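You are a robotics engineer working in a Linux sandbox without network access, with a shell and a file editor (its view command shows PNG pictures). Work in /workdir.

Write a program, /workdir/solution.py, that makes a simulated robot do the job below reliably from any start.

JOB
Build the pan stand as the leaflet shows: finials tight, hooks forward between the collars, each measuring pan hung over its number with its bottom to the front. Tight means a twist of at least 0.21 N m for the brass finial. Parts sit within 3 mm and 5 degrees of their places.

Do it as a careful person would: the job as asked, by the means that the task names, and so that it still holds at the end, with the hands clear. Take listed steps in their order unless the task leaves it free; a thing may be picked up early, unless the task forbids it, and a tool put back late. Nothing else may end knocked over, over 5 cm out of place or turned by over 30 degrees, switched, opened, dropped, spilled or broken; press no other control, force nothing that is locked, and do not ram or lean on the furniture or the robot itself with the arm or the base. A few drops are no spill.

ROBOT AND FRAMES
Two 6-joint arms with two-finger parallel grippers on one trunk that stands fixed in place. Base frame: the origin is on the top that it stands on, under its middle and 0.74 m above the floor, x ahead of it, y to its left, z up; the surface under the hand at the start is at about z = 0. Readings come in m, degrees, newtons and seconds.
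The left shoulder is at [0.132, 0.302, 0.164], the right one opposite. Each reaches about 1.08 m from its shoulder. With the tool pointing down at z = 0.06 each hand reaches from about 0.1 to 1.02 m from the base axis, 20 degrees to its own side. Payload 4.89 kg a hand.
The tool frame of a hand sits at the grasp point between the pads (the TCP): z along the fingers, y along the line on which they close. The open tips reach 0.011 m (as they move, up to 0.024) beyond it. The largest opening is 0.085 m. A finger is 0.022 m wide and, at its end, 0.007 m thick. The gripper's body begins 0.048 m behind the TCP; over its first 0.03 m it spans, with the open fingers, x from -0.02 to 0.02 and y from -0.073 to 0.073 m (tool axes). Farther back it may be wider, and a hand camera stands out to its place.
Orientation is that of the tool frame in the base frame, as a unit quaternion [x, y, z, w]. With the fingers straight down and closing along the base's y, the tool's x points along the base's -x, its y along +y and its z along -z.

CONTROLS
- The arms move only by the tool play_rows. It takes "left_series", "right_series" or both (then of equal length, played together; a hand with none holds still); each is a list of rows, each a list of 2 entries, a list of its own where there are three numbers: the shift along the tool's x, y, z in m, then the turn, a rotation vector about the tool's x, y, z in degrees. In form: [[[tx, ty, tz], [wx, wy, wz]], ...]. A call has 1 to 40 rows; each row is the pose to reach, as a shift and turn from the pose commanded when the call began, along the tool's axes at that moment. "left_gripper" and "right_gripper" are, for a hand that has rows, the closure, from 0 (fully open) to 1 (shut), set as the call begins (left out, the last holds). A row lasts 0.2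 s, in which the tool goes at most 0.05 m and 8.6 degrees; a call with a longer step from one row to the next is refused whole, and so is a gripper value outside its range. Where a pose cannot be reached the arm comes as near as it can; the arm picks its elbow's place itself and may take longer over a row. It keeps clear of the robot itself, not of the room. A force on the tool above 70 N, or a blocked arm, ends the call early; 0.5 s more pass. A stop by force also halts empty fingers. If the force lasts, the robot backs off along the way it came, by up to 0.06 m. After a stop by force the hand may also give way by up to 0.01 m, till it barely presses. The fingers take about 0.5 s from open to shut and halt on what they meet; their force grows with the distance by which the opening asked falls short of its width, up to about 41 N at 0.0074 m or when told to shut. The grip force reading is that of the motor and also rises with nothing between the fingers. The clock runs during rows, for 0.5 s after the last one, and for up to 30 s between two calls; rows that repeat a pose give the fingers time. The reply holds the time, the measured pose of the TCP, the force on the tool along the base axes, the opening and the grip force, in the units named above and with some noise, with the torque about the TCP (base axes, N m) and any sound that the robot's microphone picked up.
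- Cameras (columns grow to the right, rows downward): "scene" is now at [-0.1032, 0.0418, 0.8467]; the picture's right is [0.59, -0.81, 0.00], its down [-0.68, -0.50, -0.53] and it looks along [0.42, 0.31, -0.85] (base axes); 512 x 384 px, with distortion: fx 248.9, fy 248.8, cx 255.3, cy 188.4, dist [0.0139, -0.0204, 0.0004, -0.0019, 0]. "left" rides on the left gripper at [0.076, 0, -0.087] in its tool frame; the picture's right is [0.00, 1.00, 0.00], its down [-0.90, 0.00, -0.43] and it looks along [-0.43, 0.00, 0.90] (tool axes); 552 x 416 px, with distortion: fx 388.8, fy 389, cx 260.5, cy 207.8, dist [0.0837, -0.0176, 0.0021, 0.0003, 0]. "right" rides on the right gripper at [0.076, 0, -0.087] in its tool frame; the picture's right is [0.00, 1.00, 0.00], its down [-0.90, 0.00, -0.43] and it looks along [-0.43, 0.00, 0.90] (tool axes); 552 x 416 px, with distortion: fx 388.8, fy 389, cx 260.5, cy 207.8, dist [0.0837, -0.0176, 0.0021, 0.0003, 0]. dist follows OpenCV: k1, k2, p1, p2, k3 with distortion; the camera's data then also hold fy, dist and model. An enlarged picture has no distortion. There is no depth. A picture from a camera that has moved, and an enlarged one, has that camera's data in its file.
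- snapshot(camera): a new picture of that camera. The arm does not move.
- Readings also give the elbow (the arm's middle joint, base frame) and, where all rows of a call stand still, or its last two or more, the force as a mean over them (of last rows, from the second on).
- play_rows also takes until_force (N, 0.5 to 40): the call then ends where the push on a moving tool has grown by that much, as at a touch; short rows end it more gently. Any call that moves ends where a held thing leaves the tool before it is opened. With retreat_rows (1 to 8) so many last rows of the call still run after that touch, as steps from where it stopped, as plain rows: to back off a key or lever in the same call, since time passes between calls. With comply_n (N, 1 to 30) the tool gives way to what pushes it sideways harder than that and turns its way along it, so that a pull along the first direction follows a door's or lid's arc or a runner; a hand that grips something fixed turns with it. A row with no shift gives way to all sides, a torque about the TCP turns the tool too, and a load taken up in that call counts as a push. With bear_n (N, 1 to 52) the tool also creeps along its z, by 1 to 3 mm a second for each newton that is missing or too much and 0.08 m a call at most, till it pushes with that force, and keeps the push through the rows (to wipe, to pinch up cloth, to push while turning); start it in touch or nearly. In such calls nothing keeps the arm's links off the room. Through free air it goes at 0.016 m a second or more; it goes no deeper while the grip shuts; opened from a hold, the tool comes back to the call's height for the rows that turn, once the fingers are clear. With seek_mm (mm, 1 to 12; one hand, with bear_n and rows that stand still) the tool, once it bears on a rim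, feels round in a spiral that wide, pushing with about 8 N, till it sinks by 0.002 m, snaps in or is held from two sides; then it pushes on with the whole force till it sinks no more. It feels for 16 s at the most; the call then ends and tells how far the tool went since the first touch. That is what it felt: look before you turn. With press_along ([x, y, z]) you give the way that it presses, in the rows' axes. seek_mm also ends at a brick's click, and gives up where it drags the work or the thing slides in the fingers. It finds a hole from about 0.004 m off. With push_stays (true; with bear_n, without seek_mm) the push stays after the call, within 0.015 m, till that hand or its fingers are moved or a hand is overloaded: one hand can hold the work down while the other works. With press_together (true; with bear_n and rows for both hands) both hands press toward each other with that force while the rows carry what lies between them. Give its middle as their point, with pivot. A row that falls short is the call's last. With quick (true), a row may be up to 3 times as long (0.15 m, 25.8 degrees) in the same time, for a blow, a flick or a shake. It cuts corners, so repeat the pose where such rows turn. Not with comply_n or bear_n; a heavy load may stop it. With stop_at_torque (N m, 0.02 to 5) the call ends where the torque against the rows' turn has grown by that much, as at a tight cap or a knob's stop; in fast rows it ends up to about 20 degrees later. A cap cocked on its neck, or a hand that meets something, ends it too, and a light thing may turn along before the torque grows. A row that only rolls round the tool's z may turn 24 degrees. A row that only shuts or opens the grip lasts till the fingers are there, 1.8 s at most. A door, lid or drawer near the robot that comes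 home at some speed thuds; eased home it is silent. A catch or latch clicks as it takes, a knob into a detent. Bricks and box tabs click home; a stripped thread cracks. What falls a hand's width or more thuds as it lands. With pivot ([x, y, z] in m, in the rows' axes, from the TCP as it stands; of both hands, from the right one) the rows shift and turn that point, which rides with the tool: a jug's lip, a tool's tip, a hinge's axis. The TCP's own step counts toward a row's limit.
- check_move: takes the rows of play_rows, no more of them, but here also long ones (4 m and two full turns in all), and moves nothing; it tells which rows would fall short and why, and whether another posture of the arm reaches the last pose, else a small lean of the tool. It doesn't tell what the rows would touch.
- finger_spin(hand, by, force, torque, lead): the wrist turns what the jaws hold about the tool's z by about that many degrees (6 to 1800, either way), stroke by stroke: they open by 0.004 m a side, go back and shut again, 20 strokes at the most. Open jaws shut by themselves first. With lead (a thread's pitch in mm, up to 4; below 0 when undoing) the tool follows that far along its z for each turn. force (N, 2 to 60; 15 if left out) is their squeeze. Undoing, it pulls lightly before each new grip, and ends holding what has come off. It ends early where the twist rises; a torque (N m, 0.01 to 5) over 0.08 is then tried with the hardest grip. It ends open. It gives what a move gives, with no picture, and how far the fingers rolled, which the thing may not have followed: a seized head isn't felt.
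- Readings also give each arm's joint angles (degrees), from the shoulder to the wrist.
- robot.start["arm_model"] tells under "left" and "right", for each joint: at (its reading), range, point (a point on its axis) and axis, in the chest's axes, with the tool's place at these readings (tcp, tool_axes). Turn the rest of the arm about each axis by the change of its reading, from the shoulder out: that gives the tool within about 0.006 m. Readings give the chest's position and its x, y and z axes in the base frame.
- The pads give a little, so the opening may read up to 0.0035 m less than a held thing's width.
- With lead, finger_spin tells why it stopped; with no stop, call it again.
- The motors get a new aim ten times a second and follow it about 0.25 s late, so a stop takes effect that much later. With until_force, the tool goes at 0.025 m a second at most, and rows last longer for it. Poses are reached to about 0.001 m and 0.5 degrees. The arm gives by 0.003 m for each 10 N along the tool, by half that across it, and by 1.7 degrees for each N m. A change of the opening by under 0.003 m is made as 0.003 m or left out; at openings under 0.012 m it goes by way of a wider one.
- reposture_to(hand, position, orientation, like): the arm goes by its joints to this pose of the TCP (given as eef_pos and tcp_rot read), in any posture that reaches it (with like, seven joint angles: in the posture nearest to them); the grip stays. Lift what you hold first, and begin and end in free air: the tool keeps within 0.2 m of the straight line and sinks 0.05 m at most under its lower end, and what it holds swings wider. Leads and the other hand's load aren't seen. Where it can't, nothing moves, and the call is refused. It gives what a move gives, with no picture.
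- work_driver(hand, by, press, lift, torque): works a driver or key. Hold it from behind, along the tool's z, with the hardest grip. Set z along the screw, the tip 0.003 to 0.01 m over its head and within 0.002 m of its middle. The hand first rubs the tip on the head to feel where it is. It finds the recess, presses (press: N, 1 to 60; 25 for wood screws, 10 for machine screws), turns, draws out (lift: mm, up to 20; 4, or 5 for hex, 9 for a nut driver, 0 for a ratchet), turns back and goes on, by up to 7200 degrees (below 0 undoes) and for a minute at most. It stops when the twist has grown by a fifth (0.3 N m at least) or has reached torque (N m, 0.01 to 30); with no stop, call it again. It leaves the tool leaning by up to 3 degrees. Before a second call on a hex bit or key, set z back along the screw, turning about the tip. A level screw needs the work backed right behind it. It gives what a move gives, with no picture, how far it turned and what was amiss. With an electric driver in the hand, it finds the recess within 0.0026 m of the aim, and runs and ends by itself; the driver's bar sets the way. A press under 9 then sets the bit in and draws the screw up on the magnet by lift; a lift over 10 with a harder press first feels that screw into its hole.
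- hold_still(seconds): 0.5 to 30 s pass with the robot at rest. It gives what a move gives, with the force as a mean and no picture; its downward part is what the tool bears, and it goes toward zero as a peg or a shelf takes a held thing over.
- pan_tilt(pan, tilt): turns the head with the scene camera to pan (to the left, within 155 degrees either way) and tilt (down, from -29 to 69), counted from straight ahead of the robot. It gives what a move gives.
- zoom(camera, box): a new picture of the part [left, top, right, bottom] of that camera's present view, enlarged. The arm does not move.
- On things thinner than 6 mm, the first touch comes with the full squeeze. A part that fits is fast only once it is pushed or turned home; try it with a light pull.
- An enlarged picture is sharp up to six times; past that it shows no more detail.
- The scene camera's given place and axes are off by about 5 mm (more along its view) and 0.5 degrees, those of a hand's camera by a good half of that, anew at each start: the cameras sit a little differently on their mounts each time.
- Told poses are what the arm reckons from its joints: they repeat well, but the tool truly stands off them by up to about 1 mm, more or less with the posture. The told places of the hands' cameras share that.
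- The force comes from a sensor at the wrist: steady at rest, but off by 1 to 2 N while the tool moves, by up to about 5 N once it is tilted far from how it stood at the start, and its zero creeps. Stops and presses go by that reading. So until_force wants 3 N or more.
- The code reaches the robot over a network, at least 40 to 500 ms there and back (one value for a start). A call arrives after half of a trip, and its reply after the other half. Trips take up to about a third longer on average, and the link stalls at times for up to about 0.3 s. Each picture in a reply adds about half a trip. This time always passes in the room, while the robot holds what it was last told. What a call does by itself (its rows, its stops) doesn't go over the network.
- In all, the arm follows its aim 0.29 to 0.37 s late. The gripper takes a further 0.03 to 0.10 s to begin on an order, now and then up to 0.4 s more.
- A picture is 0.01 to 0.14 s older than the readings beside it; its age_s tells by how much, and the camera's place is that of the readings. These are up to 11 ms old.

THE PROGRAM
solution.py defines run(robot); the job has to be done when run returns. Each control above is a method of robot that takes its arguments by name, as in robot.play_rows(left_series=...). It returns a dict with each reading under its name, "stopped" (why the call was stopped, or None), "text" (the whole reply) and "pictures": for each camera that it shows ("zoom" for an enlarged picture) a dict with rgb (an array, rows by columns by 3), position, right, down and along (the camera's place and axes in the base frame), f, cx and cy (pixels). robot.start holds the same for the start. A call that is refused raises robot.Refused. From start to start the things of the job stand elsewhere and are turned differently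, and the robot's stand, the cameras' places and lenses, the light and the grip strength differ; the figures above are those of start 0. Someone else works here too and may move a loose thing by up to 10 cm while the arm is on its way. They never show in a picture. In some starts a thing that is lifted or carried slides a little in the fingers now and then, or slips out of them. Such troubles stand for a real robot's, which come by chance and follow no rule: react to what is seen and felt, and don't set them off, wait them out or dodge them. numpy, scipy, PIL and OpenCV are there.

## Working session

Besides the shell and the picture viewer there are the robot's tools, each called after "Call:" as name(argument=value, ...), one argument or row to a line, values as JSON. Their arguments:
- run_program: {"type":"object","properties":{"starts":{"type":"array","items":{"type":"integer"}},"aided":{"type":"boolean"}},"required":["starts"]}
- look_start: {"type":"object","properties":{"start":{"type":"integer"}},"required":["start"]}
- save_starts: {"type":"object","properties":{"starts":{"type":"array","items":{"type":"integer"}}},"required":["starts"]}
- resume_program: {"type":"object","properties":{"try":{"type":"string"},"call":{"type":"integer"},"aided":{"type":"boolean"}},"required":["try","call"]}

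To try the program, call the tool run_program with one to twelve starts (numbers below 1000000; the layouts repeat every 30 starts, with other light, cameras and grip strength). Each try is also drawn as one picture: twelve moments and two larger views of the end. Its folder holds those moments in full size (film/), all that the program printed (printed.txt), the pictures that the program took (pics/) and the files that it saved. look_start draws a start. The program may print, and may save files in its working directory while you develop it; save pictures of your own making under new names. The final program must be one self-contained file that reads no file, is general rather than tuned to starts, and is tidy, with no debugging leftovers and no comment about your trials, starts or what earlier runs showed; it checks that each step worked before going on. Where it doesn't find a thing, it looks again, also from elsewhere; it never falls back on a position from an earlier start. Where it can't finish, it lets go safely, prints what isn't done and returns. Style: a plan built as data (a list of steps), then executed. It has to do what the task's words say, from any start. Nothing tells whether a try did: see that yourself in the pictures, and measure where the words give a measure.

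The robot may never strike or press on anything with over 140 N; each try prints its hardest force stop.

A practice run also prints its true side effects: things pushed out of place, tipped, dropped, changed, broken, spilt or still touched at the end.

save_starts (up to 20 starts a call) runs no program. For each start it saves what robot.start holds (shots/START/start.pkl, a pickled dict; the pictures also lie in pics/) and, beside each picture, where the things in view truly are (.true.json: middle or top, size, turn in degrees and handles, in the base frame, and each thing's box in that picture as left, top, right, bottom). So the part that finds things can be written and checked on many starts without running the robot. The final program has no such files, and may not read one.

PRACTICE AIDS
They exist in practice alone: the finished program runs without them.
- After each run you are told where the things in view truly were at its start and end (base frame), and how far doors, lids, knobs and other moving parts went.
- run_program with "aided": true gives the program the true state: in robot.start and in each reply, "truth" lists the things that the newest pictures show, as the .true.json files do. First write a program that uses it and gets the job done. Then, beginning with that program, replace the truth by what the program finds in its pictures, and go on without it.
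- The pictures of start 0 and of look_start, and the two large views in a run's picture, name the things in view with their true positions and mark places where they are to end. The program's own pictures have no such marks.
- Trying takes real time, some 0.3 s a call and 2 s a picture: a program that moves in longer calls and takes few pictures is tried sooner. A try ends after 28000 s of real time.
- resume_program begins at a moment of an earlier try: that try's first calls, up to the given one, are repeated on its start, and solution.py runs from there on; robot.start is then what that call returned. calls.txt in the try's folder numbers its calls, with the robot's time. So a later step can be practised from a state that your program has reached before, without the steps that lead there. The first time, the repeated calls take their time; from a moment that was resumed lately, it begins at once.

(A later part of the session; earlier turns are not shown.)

```bash
cd /workdir; wc -c src/*; cat src/80_job.py | head -230
```

```text
  3276 src/10_geometry.py
  5283 src/15_shapes.py
  6229 src/20_kinematics.py
  8664 src/30_motion.py
 13246 src/40_vision.py
  8055 src/50_parts.py
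 11565 src/60_bench.py
  8137 src/65_finding.py
 19282 src/70_handling.py
 21740 src/80_job.py
105477 total


# ---------------------------------------------------------------- the steps

SWAY = (4, 3, 0, 0, 0, 0.7)
TIGHT = 0.3
PITCH = 1.25
PECKS = sorted((0.0012 * np.array([i + j / 2, 0.866 * j, 0]) for i in range(-3, 4) for j in range(-3, 4) if abs(i + j) < 4),
               key=lambda offset: round(np.hypot(offset[0], 1.05 * offset[1]), 5))


def grips_from(points, yaws, tilts, openings):
    return [(Pose(point, down(yaw, tilt)), opening)
            for tilt in tilts for yaw in yaws for point in points for opening in openings]


def apart(first, here, second, there):
    """The gap, seen from above, between the main bodies of two parts at two poses; below 0 they overlap."""
    bodies = [(part.solids()[0].half[:2], pose.levelled()) for part, pose in ((first, here), (second, there))]
    gaps = []
    for (size, pose), (other_size, other) in (bodies, bodies[::-1]):
        seen = pose.inv() @ other
        gaps += list(np.abs(seen.p[:2]) - np.abs(seen.R[:2, :2]) @ other_size - size)
    return max(gaps)


class Builder(Handler):

    def stand(self, foot):
        """The finished stand's posts and rail, on a foot."""
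        solids = [block([-10, y - 10, 0], [10, y + 10, 245]) for y in SOCKETS] + [block([-10, -172, 222], [12, 172, 238])]
        return [solid.placed(foot) for solid in solids]

    def choose_site(self):
        """Where the foot has to stand for the arm to get at all of the stand. If need be, the rail's board gives way."""
        kin, here = self.hand.kin, self.foot.pose
        boards = [self.parts[name] for name in ('rail board', 'hook board', 'pan board')]
        tools = [Pose([0, y, z], down(0)) for y in (-0.16, -0.1, 0, 0.1, 0.16) for z in (0.26, 0.3)]
        sweep = [kin.solve(Pose(kin.points[0] + turn(Z, a) @ [0.45, 0, 0.13], down(a))) for a in range(-40, 70, 6)]

        def arm_room(foot):
            q = [kin.solve(foot @ tool) for tool in tools]
            if any(angles is None for angles in q):
                return -1
            return min(kin.clearance(q, self.fixtures).min(), kin.clearance(sweep, self.stand(foot)).min(), 0.025)

        def merit(foot):
            shift = max(np.linalg.norm((foot @ [0, y, 0] - here @ [0, y, 0]) * [1, 5, 0]) for y in (-0.16, 0.16))
            gaps = np.minimum([apart(self.foot, foot, board, board.pose) for board in boards], 0.008)
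            return arm_room(foot) + gaps @ [regard, 2, 2] - 0.03 * shift

        self.site = here
        for regard in (2, 0.15):
            for scale in (2, 2, 1, 1, 0.5, 0.5):
                steps = itertools.product((0, 0.015, -0.015), (0, 0.006, -0.006), (0, 2, -2))
                self.site = max((flat(self.site.p + scale * np.array([x, y, 0]), self.site.yaw + scale * yaw)
                                 for x, y, yaw in steps), key=merit)
            if arm_room(self.site) > 0.016:
                break

    def clear_site(self):
        """Moves the rail's board a little and lays the rail on it, if they are where the foot has to go."""
        board, rail = self.parts['rail board'], self.rail
        if rail.pose is None:
            self.lay_rail()
        if apart(self.foot, self.site, board, board.pose) < 0.004:
            steps = sorted(itertools.product(np.arange(0, 0.036, 0.005), range(-21, 22, 3)), key=lambda s: np.hypot(s[0] / 0.05, s[1] / 30))
            goal = max((flat(board.pose.p + x * X, board.pose.yaw + yaw) for x, yaw in steps),
                       key=lambda goal: min(apart(self.foot, self.site, board, goal), 0.01))
            if np.abs((board.pose.inv() @ rail.pose @ [[0, -0.07, 0], [0, 0.07, 0]])[:, 0]).max() > 0.02:
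                self.study_rail()
                self.lay_rail()
            rail.rest(board, board.pose.inv() @ rail.pose)
            grips = grips_from([[0, y, 0.0205] for y in (0, -0.03, 0.03)], (90, -90), [0], [FULL_OPENING])
            self.drag(board, grips, 0.066, lambda: goal)
            rail.rest(None, rail.pose)
            self.search(rail)
        if apart(self.foot, self.site, rail, rail.pose) < 0.012:
            self.study_rail()
            self.lay_rail()

    def lay_rail(self):
        """Lays the rail on its board."""
        rail, board = self.rail, self.parts['rail board']
        self.look_round()
        for _ in range(4):
            if rail.pose is None:
                self.locate(rail)
            if np.abs((board.pose.inv() @ rail.pose @ [[0, -0.07, 0], [0, 0.07, 0]])[:, 0]).max() < 0.004:
                return
            self.rearrange(rail, lambda pose: True)
        raise Trouble('the rail is not on its board')

    def slide_foot(self, free):
        """Draws the foot to its site by those of its sockets that are empty."""
        foot = self.foot

        def goal():
            socket, other, there = foot.pose @ [0, y, 0], foot.pose @ [0, -y, 0], self.site @ [0, y, 0]
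            swing = np.degrees(np.arctan2(np.cross(socket - other, there - other)[2], (socket - other) @ (there - other)))
            return foot.pose.turned(Z, swing, socket).shifted((there - socket) * [1, 1, 0])

        for _ in range(5):
            off = {y: np.linalg.norm((self.site @ [0, y, 0] - foot.pose @ [0, y, 0]) * [1, 0.5, 0]) for y in free}
            for y in sorted(free, key=lambda y: -off[y]):
                grips = grips_from([[0.002, y, 0.054]], [0], (30, 36, 24, 42), [0.05])
                if off[y] > 0.006 and self.choose(foot, grips):
                    break
            else:
                return
            self.drag(foot, grips, 0.028, goal)

    def insert(self, seat, rim, force):
        """Lowers the held part into a seat. Where it stands on the rim, it is lifted and tried a little aside."""
        for offset in PECKS[:7]:
            self.put(seat.shifted(offset + (rim + 0.004) * Z), until_force=force)
            if self.lower(seat.shifted(offset), force) < 0.004:
                return
            self.put(seat.shifted(offset + (rim + 0.004) * Z))
        self.put(seat.shifted((rim + 0.03) * Z))
        raise Trouble('the %s does not go into its place' % self.held.name)

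    def landed(self, part, base, seat, point=(0, 0, 0), within=0.005):
        """Finds a part if it is lost, and tells whether it has come to rest in its seat."""
        if part.pose is None:
            self.locate(part)
        local = base.pose.inv() @ part.pose
        if self.held is part or np.linalg.norm(local @ point - seat @ point) > within \
                or min(seat.gap(local @ Pose(R=like))[1] for like in part.likes) > 20:
            return False
        part.rest(base, seat)
        return True

    def set_post(self, name, y):
        """Stands a post in the socket at y along the foot."""
        post, foot = self.parts[name], self.foot
        seat = Pose([0, y, FLOOR])
        grips = grips_from([[0, 0, 0.187]], [0], (25, 31, 19, 37), [0.04])
        grips += [(Pose([0, 0, 0.118], down(0, tilt)) @ Pose([0, 0, -back]), 0.034) for back in (0.022, 0.025) for tilt in (60, 52, 68)]
        if self.landed(post, foot, seat):
            return
        self.take(post, lambda: grips, 0.016, [foot.pose @ seat, foot.pose @ seat.shifted(0.075 * Z)], lift=0.075)
        over = foot.pose @ seat.shifted(0.07 * Z)
        views = self.inspect([over @ Pose([0.012, -0.2 * y, 0.004]), over], (3, 0.4, 3, 0.3, 3, 0.3),
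                             [[-0.045, -0.045, -0.03], [0.045, 0.045, 0]], (0.008, 0.016, 0.024, 0.032, 0.04))
        foot.pose = fit(views, FOOT_MARKS, foot.pose, [2, 2, 0, 0, 0, 0.5])
        self.put(over)
        self.insert(foot.pose @ seat, 0.026, 15)
        self.let_go(0.04)
        self.confirm(post, foot, seat)

    def confirm(self, part, base, seat, slack=None, point=(0, 0, 0)):
        """Makes sure that a part, or a point of it, has stayed where it was let go."""
        for lean in (None, 30, 50):
            part.rest(base, seat)
            view = self.look() if lean is None else self.look_from(
                camera_over(part.pose.p + part.top * Z, 0.2, lean, side) for side in (0, -45, 45))
            if view and self.refit(part, [view], slack, point) and np.linalg.norm(part.local @ point - seat @ point) < 0.006:
                return
        part.lose()
        raise Trouble('the %s has not stayed in its place' % part.name)

    def study_rail(self):
        """Finds out how the rail is rolled; afterwards its z runs along the holes."""
        rail = self.rail
        yaw = wrap(rail.pose.yaw, 180)
        views = []
        for leans in ((0, 8, 16), (32, 40, -30)):
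            view = self.look_from(camera_over(rail.pose.p, 0.33, lean, yaw, yaw) for lean in leans)
            if view:
                ends = [rail.pose @ [[-0.04, y - 0.05, 0], [0.04, y + 0.05, 0]] for y in (-0.14, 0.14)]
                views += [view] + [self.look(end) for end in ends]
        pose = fit(views, BAR, flat(rail.pose.p, yaw), (6, 6, 6, 2, 18, 2), spreads=(1, 0.5, 0.2, 0, 0))
        pose = fit(views, BAR, rail.unshifted(views, pose), (1, 1, 1, 0.3, 3, 0.3), spreads=(0.3, 0, 0))
        rolls = [pose, pose.nudged([0, 0, 0, 0, -90, 0])]
        holes = [support(views, HOLES, pose) for pose in rolls]
        print('   rail', round(support(views, BAR, pose), 2), pose, holes)
        if support(views, BAR, pose) < rail.enough or max(holes) < 1.5 * min(holes):
            rail.origin = rail.pose
            rail.lose()
            raise Trouble('the holes of the rail are not to be made out')
        rail.pose = rolls[int(np.argmax(holes))]

    def rail_grips(self):
        side = Pose(R=turn(Y, 90 * (self.rail.pose.R[2, 0] > 0.7)))
        grips = grips_from([[0, 0, 0.0178], [0, 0, 0.02]], (90, -90), (15, 25, 0, -15, 35), (0.032, 0.025))
        return [(side @ grip, opening) for grip, opening in grips]

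    def find_stud(self, post):
        """Measures how a post leans and returns the tip of its stud."""
        top = post.pose @ [0, 0, 0.21]
        view = self.look_from(Pose(top + [x, 0, 0.06], down(0, tilt)) for x, tilt in ((0.025, 25), (0.04, 30), (0.06, 35)))
        post.rest(self.foot, Pose([0, np.copysign(0.16, post.local.p[1]), FLOOR]))
        if view:
            views = [view, self.look(top + [[-0.02, -0.02, 0], [0.02, 0.02, 0]])]
            view.screens = views[1].screens = view.screens + (self.rail.solids() if self.rail.base else [])
            if self.refit(post, views, (0.2, 0.2, 0, 1, 1, 1)):
                return post.pose @ [0, 0, 0.222]
        raise Trouble('the %s is not in its socket' % post.name)

    def set_rail(self):
        """Lowers the rail onto the studs. If an end comes down on a tip, the rail tips over to the other end, whose
        post has play enough to follow while the first end is tried a little aside."""
        hand, rail, foot = self.hand, self.rail, self.foot
        posts = [self.parts['post 1'], self.parts['post 2']]
        seat = foot.pose @ Pose([0, 0, FLOOR + 0.207])
        over = seat.shifted(0.045 * Z)
        if self.held is not rail:
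            for post in posts:
                self.find_stud(post)
            if rail.pose is None:
                if self.landed(rail, foot, foot.pose.inv() @ seat):
                    return
                self.lay_rail()
            self.study_rail()
        self.take(rail, self.rail_grips, 0.014, [seat, over], slack=(8, 8, 1, 0.15, 0.15, 0.4))
        self.inspect([over @ Pose([0.015, 0.01, 0.005]), over], (3, 0.4, 1.5, 0.3, 1.5, 0.3))
        a, b = (post.pose @ [0, 0, 0.222] for post in posts)
        level = flat([*(a + b)[:2] / 2, seat.p[2]], np.degrees(np.arctan2(a[0] - b[0], b[1] - a[1])))
        pose, axis, height = level, level.R[:, 0], 0.026
        for offset in PECKS:
            self.put(pose.shifted(offset + height * Z))
            idle = hand.torque
            stopped = pose is level and self.put(pose.shifted(offset + 0.014 * Z), 0.015, until_force=7)
            tipping = (hand.torque - idle) @ axis
            short = 0.022 if stopped else self.lower(pose.shifted(offset), 8)
            print('   peck', offset * 1000, round(tipping, 2), round(short * 1000, 1), hand.force)
            if short < 0.005:
                break
            if short < 0.016 and pose is level:
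```

```bash
cd /workdir; cat src/80_job.py | tail -n +231
```

```text
                pose = level.turned(axis, 3.5 * np.sign(tipping))
                self.put(pose.shifted(offset + (short + 0.001) * Z))
            height = short + 0.005
            self.put(pose.shifted(offset + height * Z))
        else:
            self.put(pose.shifted(0.045 * Z))
            raise Trouble('the rail does not go onto the studs')
        if offset.any():
            self.put(level.shifted(0.003 * Z), 0.01)
            self.lower(level, 8)
        self.let_go(0.03)
        self.confirm(rail, foot, foot.pose.inv() @ seat, SWAY)

    def start_finial(self, finial, post, grips):
        """Sets a finial on the tip of a stud."""
        if self.held is not finial:
            self.find_stud(post)
        tip = flat(post.pose @ [0, 0, 0.222])
        over = tip.shifted(0.014 * Z)
        self.take(finial, lambda: grips, 0.028, [tip.shifted(-0.008 * Z), tip.shifted(0.03 * Z)])
        self.inspect([over @ Pose([0.025, 0.012, 0.005]), over], (3, 0.4, 1.5, 0.3, 0.5, 0.3),
                     [[-0.025, -0.025, 0], [0.025, 0.025, 0.02]])
        self.put(tip.shifted(0.004 * Z), until_force=5)
        short = self.lower(tip.shifted(-0.002 * Z), 5)
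        print('   short', short, self.hand.force)
        if abs(short) > 0.004:
            self.put(over)
            raise Trouble('the %s does not meet its stud' % finial.name)

    def spin(self, by):
        """Turns what is between the fingers along the thread and tells whether it has become tight."""
        hand = self.hand
        reply = hand.read(self.robot.finger_spin(hand='left', by=by, force=15, torque=TIGHT, lead=float(np.copysign(PITCH, by))))
        hand.aim = hand.pose
        return 'twist' in (reply['stopped'] or '')

    def set_finial(self, name, post):
        """Screws a finial down on a stud."""
        hand, finial, post = self.hand, self.parts[name], self.parts[post]
        grips = grips_from([[0, 0, 0.0262]], (0, 45, -45, 90, -90), [0], [0.05])
        seat = Pose([0, 0, 0.214])
        if self.landed(finial, post, seat, within=0.012):
            self.reach(finial, lambda: grips, slack=(2, 2, 4, 0, 0, 0))
        else:
            self.start_finial(finial, post, grips)
        home = self.foot.pose @ (post.local.p + seat.p + grips[0][0].p)
        for _ in range(6):
            tight = self.spin(1200)
            print('   spun', hand.pose.p - home, hand.force)
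            if tight or hand.pose.p[2] < home[2] - 0.005:
                break
            hand.line(Pose([*home[:2], hand.aim.p[2]], hand.aim.R), 0.02)
        if tight and hand.pose.p[2] > home[2] + 0.003:
            self.spin(-1800)
            tight = False
        self.let_go(0.045, 0.04)
        self.confirm(finial, post, seat, (2, 2, 3, 0, 0, 0))
        if not tight:
            raise Trouble('the %s is not tight' % name)

    def set_hook(self, y):
        """Lowers a hook between two collars. It is held by the fingers' corners, which fit between them too."""
        rail, seat = self.rail, Pose([0, y, 0.0092])
        grips = [(Pose(R=down(yaw, tilt)) @ Pose([0.0022, 0, -0.0165]), 0.032) for tilt in (35, 28) for yaw in (90, -90)]
        goals = [rail.pose @ seat, rail.pose @ seat.shifted(0.04 * Z)]
        spare = sorted((hook for hook in self.hooks[::-1] if hook.base is not rail), key=lambda hook: hook.pose is not None)
        hook = self.held or next((hook for hook in spare if hook.pose is None or self.choose(hook, grips, goals, [rail])), spare[0])
        if self.landed(hook, rail, seat):
            return
        self.take(hook, lambda: grips, 0.019, goals, [rail], lift=0.04)
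        over = rail.pose @ seat.shifted([0.002, 0, 0.034])
        views = self.inspect([over @ Pose([0.018, 0.01, 0.004]), over], None, [[-0.025, -0.02, 0], [0.04, 0.02, -0.05]])
        if not self.refit(rail, views, SWAY):
            raise Trouble('the rail is not to be seen under the hook')
        self.set_down(rail.pose @ seat)
        self.let_go(0.032)
        self.refit(rail, [self.look()], SWAY)
        self.confirm(hook, rail, seat, (1, 3, 2, 1, 2, 2))

    def find_pans(self):
        for name in PANS:
            if self.parts[name].pose is None:
                self.search(self.parts[name], self.parts['pan board'].pose.p, (0.26, 0.22))

    def hang_pan(self, name, y):
        hand, pan, rail = self.hand, self.parts[name], self.rail
        hook = next((hook for hook in self.hooks if hook.base is rail and abs(hook.local.p[1] - y) < 0.01), None)
        if hook is None:
            raise Trouble('there is no hook for it')
        radius, depth = np.array(PANS[name]) / 1000
        ring = np.array([radius + HANDLE / 1000, 0, 0.0015 - depth])
        low, tip = WIRE[2:] / 1000
        way = unit(tip - low)

        def hung(point, lean):
            R = turn(Y, -lean) @ np.array([Z, -Y, X]).T
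            return hook.pose @ Pose(point - R @ ring, R)

        hanging = hook.pose.inv() @ hung(low - [0.0035, 0, 0.0035], -370 * depth)
        if self.landed(pan, hook, hanging, ring, 0.008):
            return
        if self.held is not pan:
            view = self.look_from(camera_over(hook.pose @ low, 0.17, lean, rail.pose.yaw, rail.pose.yaw) for lean in (45, 55, 35))
            views = view and [view, self.look(hook.pose @ [[0, -0.04, 0.01], [0.04, 0.04, -0.055]])]
            if not (view and self.refit(rail, views, SWAY) and self.refit(hook, views, (0.3, 2, 0.3, 1, 2, 2))):
                raise Trouble('the %s is not to be seen on the rail' % hook.name)
            print('   seen', hook.local)
        grips = [(Pose([0, 0, 0.015 - depth], down(yaw, tilt)) @ Pose((0.007 - finger_tip(2 * radius)) * Z), 2 * radius + 0.018)
                 for tilt in (12, 0, 24, -12) for yaw in (150, -150, 130, -130, 170, -170, 110, -110)]
        self.take(pan, lambda: grips, 2 * radius, [hook.pose @ hanging, hung(tip + 0.02 * way, 12)], [hook])
        print('   width', hand.opening)
        before = hung(tip + 0.015 * way, 12)
        self.inspect([before.shifted([0.025, 0.012, 0.012]), before], (3, 0.4, 2, 1.5, 3, 1.5),
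                     ring + [[-0.03, -0.03, 0], [0.03, 0.03, 0]])
        threading = [hung(tip + 0.005 * way, 12), hung(tip - 0.008 * way, 12), hung(low + 0.001 * way, 5), hung(low, -8)]
        seat = hung(low - 0.004 * Z, -8)
        passed = list(itertools.takewhile(lambda pose: not self.put(pose, 0.02, until_force=5), threading))
        short = self.lower(seat, 4) if len(passed) > 2 else 1
        print('   short', short, hand.force)
        if not -0.003 < short < 0.0055:
            for pose in passed[::-1] + [before]:
                self.put(pose, 0.02)
            raise Trouble('the ring of the %s does not go over the wire' % name)
        self.let_go(2 * radius + 0.014)
        self.confirm(pan, hook, hanging, (2, 2, 2, 3, 4, 4), ring)

    def withdraw(self):
        """Sets down what is still held and takes the open hand well away from the stand."""
        if self.held:
            self.put_back()
        here = self.hand.pose
        for x, z in ((0.58, 0.33), (0.58, 0.26), (0.5, 0.36)):
            away = Pose([x, here.p[1], z], down(0))
            if self.hand.route(away, FULL_OPENING):
                return self.hand.go(away, opening=FULL_OPENING)


def attempt(builder, name, step, *arguments):
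    try:
        step(*arguments)
        return True
    except (Trouble, builder.robot.Refused) as trouble:
        print('%s: %s' % (name, trouble))
        if isinstance(trouble, Slipped):
            builder.forget()
        return False


def execute(builder, plan):
    """Tries each step up to six times; after every second try, what is still held is put back."""
    undone = []
    for k, (name, needed, *action) in enumerate(plan):
        for count in range(6):
            if attempt(builder, name, *action):
                break
            if builder.held and count % 2:
                attempt(builder, 'putting back', builder.put_back)
        else:
            undone += [name for name, *_ in plan[k:None if needed else k + 1]]
            if needed:
                break
    attempt(builder, 'withdrawing', builder.withdraw)
    print('Not done: ' + ', '.join(undone) if undone else 'The pan stand is built.')


def run(robot):
    builder = Builder(robot)
    look = ('looking round', False, builder.look_round)
    # Each step: its name, whether all that follow depend on it, the action and its arguments.
    plan = [('clearing the way', True, builder.park_right_arm),
            ('finding the wall', True, builder.find_wall),
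            ('finding the parts', True, builder.survey),
            ('calibrating the camera', True, builder.calibrate),
            ('choosing a site', True, builder.choose_site),
            ('clearing the site', True, builder.clear_site),
            ('foot', True, builder.slide_foot, (-0.16, 0.16)), look,
            ('post 1', True, builder.set_post, 'post 1', -0.16),
            ('foot', True, builder.slide_foot, (0.16,)), look,
            ('post 2', True, builder.set_post, 'post 2', 0.16), look,
            ('rail', True, builder.set_rail), look,
            ('finial 1', False, builder.set_finial, 'finial 1', 'post 1'),
            ('finial 2', False, builder.set_finial, 'finial 2', 'post 2'), look]
    plan += [('hook %d' % k, False, builder.set_hook, y / 1000) for k, y in enumerate(SEATS, 1)]
    plan += [('finding the pans', False, builder.find_pans), look]
    plan += [(name, False, builder.hang_pan, name, y / 1000) for name, y in zip(PANS, SEATS)]
    execute(builder, plan)
```

```bash
cd /workdir; cat src/70_handling.py
```

```text
# ---------------------------------------------------------------- taking and carrying

HOVER = 0.06


def backed(tool, by):
    return tool @ Pose(-by * Z)


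def leaning(part, place, grip, most):
    """A part's pose at a place, leant by up to some degrees so that the tool that holds it stands more upright."""
    z = (place @ grip.inv()).R[:, 2]
    pose = place.turned(unit(np.cross(z, -Z) + 1e-9), min(most, angle(z, -Z)), place @ part.middle)
    return pose.shifted(((place @ part.skin)[:, 2].min() - (pose @ part.skin)[:, 2].min()) * Z)


class Handler(Finder):
    """Takes parts up, carries them and lets them go."""

    def choose(self, part, grips, goals=(), but=(), pose=None):
        """Of some grips (the tool's pose in a part's frame, the opening), the first with ample room
        to take the part where it is (or at a pose) and to bring it to its goals."""
        rooms, pose = [], pose or part.pose
        for grip, opening in grips:
            tool = pose @ grip
            room = min(self.room(tool, opening, [part]), self.room(backed(tool, HOVER), opening), 0.016)
            if room > 0:
                room = min([room] + [self.room(goal @ grip, opening, [part, *but]) for goal in goals])
            if room == 0.016 and self.hand.route(backed(tool, HOVER), opening):
                return grip, opening
            rooms.append(room * (room < 0.016))
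        for k in np.argsort(-np.array(rooms), kind='stable')[:6]:
            grip, opening = grips[k]
            if rooms[k] > 0.008 and self.hand.route(backed(pose @ grip, HOVER), opening):
                return grip, opening
        return None

    def close_in(self, tool, near=0.0012):
        """Moves the open fingers the last stretch to a pose. If they meet something, no pose near it is tried again."""
        hand = self.hand
        hand.line(backed(tool, 0.025), 0.05, until_force=8)
        hand.line(tool, 0.03, until_force=6)
        if hand.pose.gap(tool)[0] < 0.003:
            return True
        self.blocked.append((tool, near))
        hand.line(backed(tool, HOVER))
        return False

    def reach(self, part, grips, goals=(), but=(), slack=None):
        """Brings the open fingers round a part, looking on the way whether it is still there."""
        hand = self.hand
        for _ in range(7):
            if part.pose is None:
                self.locate(part)
            choice = self.choose(part, grips(), goals, but)
            if choice is None:
                self.rearrange(part, lambda pose: self.choose(part, grips(), goals, but, pose))
                continue
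            grip, opening = choice
            hand.go(backed(part.pose @ grip, HOVER), opening=opening)
            part.origin, part.likely, views = part.pose, [part.pose, *goals[:1]], [self.look()]
            if not self.refit(part, views, slack):
                if part.lies:
                    part.lose()
                    raise Trouble('the %s is not where it was' % part.name)
                self.search(part)
            elif part.pose.gap(part.origin)[0] < 0.008:
                hand.line(backed(part.pose @ grip, 0.03))
                views.append(self.look())
                if not (self.refit(part, views[1:], slack) and self.refit(part, views, slack)):
                    hand.line(backed(hand.aim, HOVER))
                elif self.close_in(part.pose @ grip):
                    return choice
        raise Trouble('the fingers did not get round the %s' % part.name)

    def take(self, part, grips, width, goals=(), but=(), lift=0.05, slack=None):
        """Takes a part and lifts it; afterwards self.grip is its pose in the hand."""
        hand = self.hand
        if self.held is part:
            return
        for _ in range(3):
            grip, opening = self.reach(part, grips, goals, but, slack)
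            if -0.0035 < hand.grip(0) - width < 0.002:
                self.hold(part, grip.inv())
                part.origin = part.pose
                hand.line(hand.aim.shifted(lift * Z), 0.04)
                return
            hand.grip(opening)
            hand.line(backed(hand.aim, HOVER))
        raise Trouble('the %s would not be gripped' % part.name)

    def pinches(self, part):
        """Ways to pinch a part as it lies. Each has a cost, the pose of the finger tips, that pose once the pads
        have turned the part square to them, and the width."""
        skews = [turn(axis, degrees) for axis, degrees in ((X, 0), (Z, 24), (Z, -24), (X, 22), (X, -22))]
        for skew, ends, side, tilt in itertools.product(skews, part.pinches, (1, -1), range(-55, 67, 11)):
            a, b = part.pose @ ends
            y, width = side * unit(b - a), np.linalg.norm(b - a)
            z = unit(y * y[2] - Z + 1e-9)
            square = Pose((a + b) / 2, np.array([np.cross(y, z), y, z]).T @ turn(Y, tilt))
            approach = square @ Pose(R=skew)
            if abs(approach.R[2, 1]) < 0.62 and self.room(backed(approach, 0.05), width + 0.012, [part]) > 0.008:
                yield 25 * (skew is not skews[0]) + 0.3 * abs(tilt) + 30 * abs(y[2]), approach, square, width

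    def clear_opening(self, part, tool, width, shift, margin):
        """An opening with which the fingers, shifted along their closing line, get round a part with a margin; or None."""
        def gap(opening, tool):
            bulk = np.vstack([finger_balls(opening), self.hand.kin.palm])
            return min((solid.distance(tool @ bulk[:, :3]) - bulk[:, 3]).min() for solid in part.solids())

        shifted = tool @ Pose(shift * Y)
        if gap(width, tool) < -0.003 or self.room(shifted, width, [part]) < 0.008:
            return None
        for opening in (min(width + more, FULL_OPENING) for more in (0.016, 0.01, 0.006)):
            if gap(opening, shifted) > 0.0008 + margin / 3 \
                    and all(self.room(backed(shifted, by), opening, [part]) > 0.008 + 2.5 * margin for by in (0, 0.015, HOVER)):
                return opening
        return None

    def places(self, part):
        """Where a part may be set down: for each way to lie, the most useful first, some poses and the lean it allows."""
        board, obstacles = self.parts['hook board'].pose, self.obstacles([part])
        points = [board @ [0.09, y, 0] for y in (-0.04, 0.03)]
        points += [[self.wall + x, board.p[1] - y, 0] for y in (0.19, 0.24) for x in (0.69, 0.62)]
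        if part.rivals:
            points = [self.parts['pan board'].pose @ [x, y, 0] for x in (0.06, 0) for y in (0, -0.05, 0.05)] + points

        def spread(R):
            for yaw, point in itertools.product((0, -30, 30, -60, 60, -90, 90, 180), points):
                pose = flat(point, yaw) @ Pose(R=R) @ Pose(-part.middle)
                skin = pose @ part.skin
                floor = self.floor(np.vstack([skin + 0.012 * way for way in (X, -X, Y, -Y)]))
                pose = pose.shifted((floor.max() - skin[:, 2].min()) * Z)
                gap = min(solid.distance(skin * [1, 1, 0] + 0.03 * Z).min() for solid in obstacles)
                far, degrees = pose.gap(part.pose)
                if np.ptp(floor) == 0 and skin[:, 0].max() < self.wall + 0.79 and gap > 0.015 and (far > 0.02 or degrees > 40):
                    yield pose

        if part is self.rail:
            roll = Pose(R=turn(Y, -90 * (part.pose.R[2, 0] > 0.7)))
            yield [self.parts['rail board'].pose @ flat([0, 0, 0.025], yaw) @ roll for yaw in (0, 180)], 0
            return
        if part.shape is HOOK:
            bar = [board @ flat([0, y, 0.075], yaw) for yaw in (0, 180) for y in (-0.024, -0.072, 0.024, 0.072)]
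            yield [pose for pose in bar if all(other.pose.gap(pose)[0] > 0.022 for other in self.loose(part))], 0
        for R, lean in part.lies + [(part.pose.R, 25)]:
            yield list(spread(R)), lean

    def plan_move(self, part, ready):
        """A pinch, its opening, the way up, the pose to let go at and, if the part is then ready, its pose then."""
        hand, pinches, ready = self.hand, list(self.pinches(part)), functools.lru_cache(None)(ready)
        offsets = [(0, 0), (0.003, 0), (-0.003, 0), (0, 0.003), (0, -0.003)]

        @functools.lru_cache(None)
        def opening_at(approach, width, aside, shift, depth, margin):
            return self.clear_opening(part, approach @ Pose([aside, 0, depth - finger_tip(width)]), width, shift, margin)

        def holds(place, lean, margin):
            """The pinches with room to take the part and, as far as the floor goes, to set it down."""
            def strain(pinch):
                tilt = angle(place.R @ part.pose.R.T @ pinch[2].R[:, 2], -Z) - lean
                return pinch[0] + 0.3 * max(tilt, 0) + max(tilt - 50, 0)

            for _, approach, square, width in sorted(pinches, key=strain):
                bulk = np.vstack([finger_balls(width), hand.kin.palm + [0, 0, 0, 0.01]])
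                for depth, (aside, shift) in itertools.product((0.008, 0.005, 0.0025, 0), offsets):
                    tip = Pose([aside, 0, depth - finger_tip(width)])
                    grip = (square @ tip).inv() @ part.pose
                    there = leaning(part, place, grip, lean) @ grip.inv()
                    if ((there @ bulk[:, :3])[:, 2] - bulk[:, 3]).min() > self.floor(place.p) - 0.002 \
                            and opening_at(approach, width, aside, shift, depth, margin):
                        yield approach @ tip.shifted(shift * Y), grip, width, opening_at(approach, width, aside, shift, depth, margin)
                        break

        def carries(tool, grip, width, opening, pose):
            """The pose to lift the part to, if there is a way to the pinch and from it to a pose."""
            load = np.vstack([solid.bulk() for solid in part.solids(grip)])
            if not hand.route(backed(tool, HOVER), opening):
                return None
            self.held = part
            lifts = (tool.shifted(0.035 * Z), backed(tool, 0.04).shifted(0.012 * Z), tool.shifted([0.04, 0, 0.012]))
            lift = next((lift for lift in lifts if self.room(lift, width) > 0.009
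                         and hand.route(pose.shifted(0.035 * Z) @ grip.inv(), width, lift, load)), None)
            self.held = None
            return lift

        for rank, (places, most) in enumerate(self.places(part)):
            for margin, lean in itertools.product((0.002, 0.0004), sorted({0, most / 2, most})) if places else ():
                for tool, grip, width, opening in itertools.islice(holds(places[0], lean, margin), 8):
                    for place in places:
                        pose = leaning(part, place, grip, lean)
                        goal = pose.shifted(0.003 * Z) @ grip.inv()
                        if all(self.room(over, opening, [part]) > 0.01 for over in (goal, goal.shifted(0.035 * Z), backed(goal, 0.04))) \
                                and (rank or ready(place)):
                            lift = carries(tool, grip, width, opening, pose)
                            if lift:
                                return tool, grip, width, opening, lift, pose, None if rank else place
                            break
        return None

    def gone(self, part):
        """Whether a part that ought to be in plain view is not there."""
        view = self.look()
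        view.screens += self.obstacles([part])
        pose = fit([view], part.shape, part.pose, (1.5, 1.5, 1, 2, 2, 2), frame=Pose(part.pose @ part.middle))
        return len(agreement(view, part.shape, pose)) > 40 and support([view], part.shape, pose) < 0.2

    def move(self, part, tool, grip, width, opening, lift, pose, place):
        """Carries out a planned move, and returns the pose to look for the part at unless it is known."""
        hand = self.hand
        print('   move', hand.name, part.name, part.pose, 'tool', tool, 'to', pose, 'tool', pose @ grip.inv(), width, place)
        hand.go(backed(tool, HOVER), opening=opening)
        part.origin, part.likely = part.pose, [part.pose, pose]
        if hand.name == 'left' and self.gone(part):
            self.blocked.append((tool, 0.0012))
            return part.pose
        if not self.close_in(tool, 0.006):
            return part.pose
        if hand.grip(0) < 0.5 * width:
            self.blocked.append((tool, 0.006))
            self.let_go(opening)
            return part.pose
        self.hold(part, grip)
        hand.line(tool.shifted(0.008 * Z), 0.04)
        hand.line(lift, 0.04)
        hand.go(pose.shifted(0.035 * Z) @ grip.inv(), 0.12)
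        self.set_down(pose)
        self.let_go(opening)
        part.pose = place or pose
        return None if place else pose

    def fetch(self, part):
        """Lets the other hand bring a part into the open."""
        self.change_hands()
        try:
            plan = self.plan_move(part, lambda pose: False)
            if plan is None:
                raise Trouble('there is no room to take the %s' % part.name)
            return self.move(part, *plan)
        finally:
            if self.hand.load is not None:
                self.put_back()
            self.change_hands()

    def rearrange(self, part, ready):
        """Picks a part up any way and sets it down in the open, turned as far as one move can toward how it is needed."""
        plan = self.plan_move(part, ready)
        hint = self.move(part, *plan) if plan else self.fetch(part)
        if hint is not None:
            self.locate(part, hint)

    def drag(self, part, grips, width, goal):
        """Slides a part over the table toward a pose and looks where it has got to."""
        hand = self.hand
        _, opening = self.reach(part, lambda: grips)
        if abs(hand.grip(0) - width) < 0.004:
            self.held, self.grip = part, hand.aim.inv() @ part.pose
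            self.put(goal(), 0.04)
        self.let_go(opening)
        part.pose = part.pose.levelled()
        view = self.look_at(part.pose.p, 0.38)
        if not (view and self.refit(part, [view])):
            self.search(part)

    def hold(self, part, grip):
        self.held, self.grip, self.blocked = part, grip, []
        part.rest(None, part.pose)
        self.hand.load = np.vstack([solid.bulk() for solid in part.solids(grip)])

    def forget(self):
        """Notes that the held part has fallen."""
        self.held.lose()
        self.held = self.grip = self.hand.load = None
        self.hand.grip(FULL_OPENING)

    def bring(self, pose):
        """Carries the held part to a pose over the stand, staying low over the table for as long as it can."""
        hand, tool = self.hand, pose @ self.grip.inv()
        fronts = (0.1, 0.115, 0.13, 0.15) if tool.gap(hand.aim)[0] > 0.12 and self.held.shape is not POST else ()
        for x, y, R in itertools.product(fronts, (0, 0.06 * np.sign(hand.aim.p[1] - tool.p[1])), (hand.aim.R, tool.R)):
            low = Pose([self.foot.pose.p[0] + x, tool.p[1] + y, hand.aim.p[2]], R)
            legs = self.room(low, hand.opening) > ROOM and hand.route(low)
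            if legs and max(stop.p[2] for stop in hand.kin.poses([leg[1] for leg in legs])) < low.p[2] + 0.07 \
                    and hand.route(tool, start=low):
                hand.go(low, 0.12)
                break
        hand.go(tool, 0.12)

    def put(self, pose, speed=0.03, **options):
        """Moves the held part straight to a pose."""
        return self.hand.line(pose @ self.grip.inv(), speed, **options)

    def lower(self, pose, force=8):
        """Lowers the held part till it bears on something, and returns how far above a pose that is."""
        self.put(pose.shifted(-(0.003 + 0.0003 * force) * Z), 0.02, until_force=force)
        return (self.hand.pose @ self.grip).p[2] - pose.p[2]

    def set_down(self, pose):
        """Lowers the held part to a pose, by a way on which the long leg of a hook finds the front of a bar."""
        forward = turn(Z, pose.yaw) @ X
        for aside in (0, 0.0015, -0.0015, 0.003, -0.003):
            for x, z in ((0.0015, 0.03), (0.0015, 0.0185), (0, 0.0175)):
                self.put(pose.shifted((aside + x) * forward + z * Z), 0.02, until_force=6)
            short = self.lower(pose.shifted(aside * forward), 8)
            print('   short', short, self.hand.force)
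            if short < 0.008 or self.held.shape is not HOOK or pose.p[2] < 0.07:
                return
            self.hand.line(self.hand.aim.shifted((0.03 - short) * Z), 0.03)
        raise Trouble('the %s does not go over the bar' % self.held.name)

    def put_back(self):
        """Sets the held part down where it was taken from or, with no way there, right under the hand."""
        hand, part = self.hand, self.held
        over = part.origin.shifted(0.04 * Z) @ self.grip.inv()
        if hand.route(over):
            hand.go(over, 0.12)
        here = hand.pose @ self.grip
        self.lower(here.shifted((part.origin.p[2] - here.p[2]) * Z), 5)
        self.let_go(min(hand.opening + 0.014, FULL_OPENING))
        if part.pose.gap(part.origin)[0] > 0.005:
            part.lose()

    def let_go(self, opening, back=HOVER):
        hand = self.hand
        if self.held:
            self.held.pose = hand.pose @ self.grip
        self.held = self.grip = hand.load = None
        hand.grip(opening)
        ways = [backed(hand.aim, share * back) for share in (1, 0.85, 0.7, 0.55)]
        hand.line(next((way for way in ways if self.room(way, opening) > ROOM), ways[-1]), 0.06)

    def inspect(self, stops, slack=None, detail=None, sags=(0.004, 0.009)):
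        """Carries the held part to two poses and returns pictures of what lies beyond it.

        With slack (as for fit, with z along the line of sight and y along the closing line) it also measures how
        the part sits between the pads; its edges are those that stay put from one pose to the other."""
        hand, part, seen = self.hand, self.held, []
        for move, stop in zip((self.bring, self.put), stops):
            move(stop)
            seen.append([self.look()] + ([] if detail is None else [self.look(hand.pose @ self.grip @ detail)]))
        if slack:
            views, held = seen[1], hand.pose @ self.grip
            for view, twin in zip(views, seen[0]):
                view.twin = twin
            starts = [held.shifted(-sag * Z) for sag in (0, *sags)]
            if part.shape is POST and hand.opening < 0.012:
                # It has slid down and dangles by its stud.
                turns = itertools.product((0, -6, 6), (0, -8, 8), (-10, 10, -30, 30))
                starts = [Pose(hand.pose @ [-0.012, 0, 0.027], held.R @ turn(by, 1)) @ Pose(-0.215 * Z) for by in turns]
                slack = (3, 1, 4, 5, 5, 6)
            poses = [fit(views, part.shape, start, slack, frame=hand.pose @ Pose(0.018 * Z, turn(Y, -36))) for start in starts]
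            pose = max(poses, key=lambda pose: part.score(views, pose) + 0.1 * (pose is poses[0]))
            if part.score(views, pose) < 0.36:
                raise Trouble('the %s is not in the fingers as it should be' % part.name)
            self.hold(part, hand.pose.inv() @ pose)
        views = seen[0] + seen[1]
        for view in views:
            view.twin, view.screens = None, view.screens + part.solids(view.tool @ self.grip)
        return views
```

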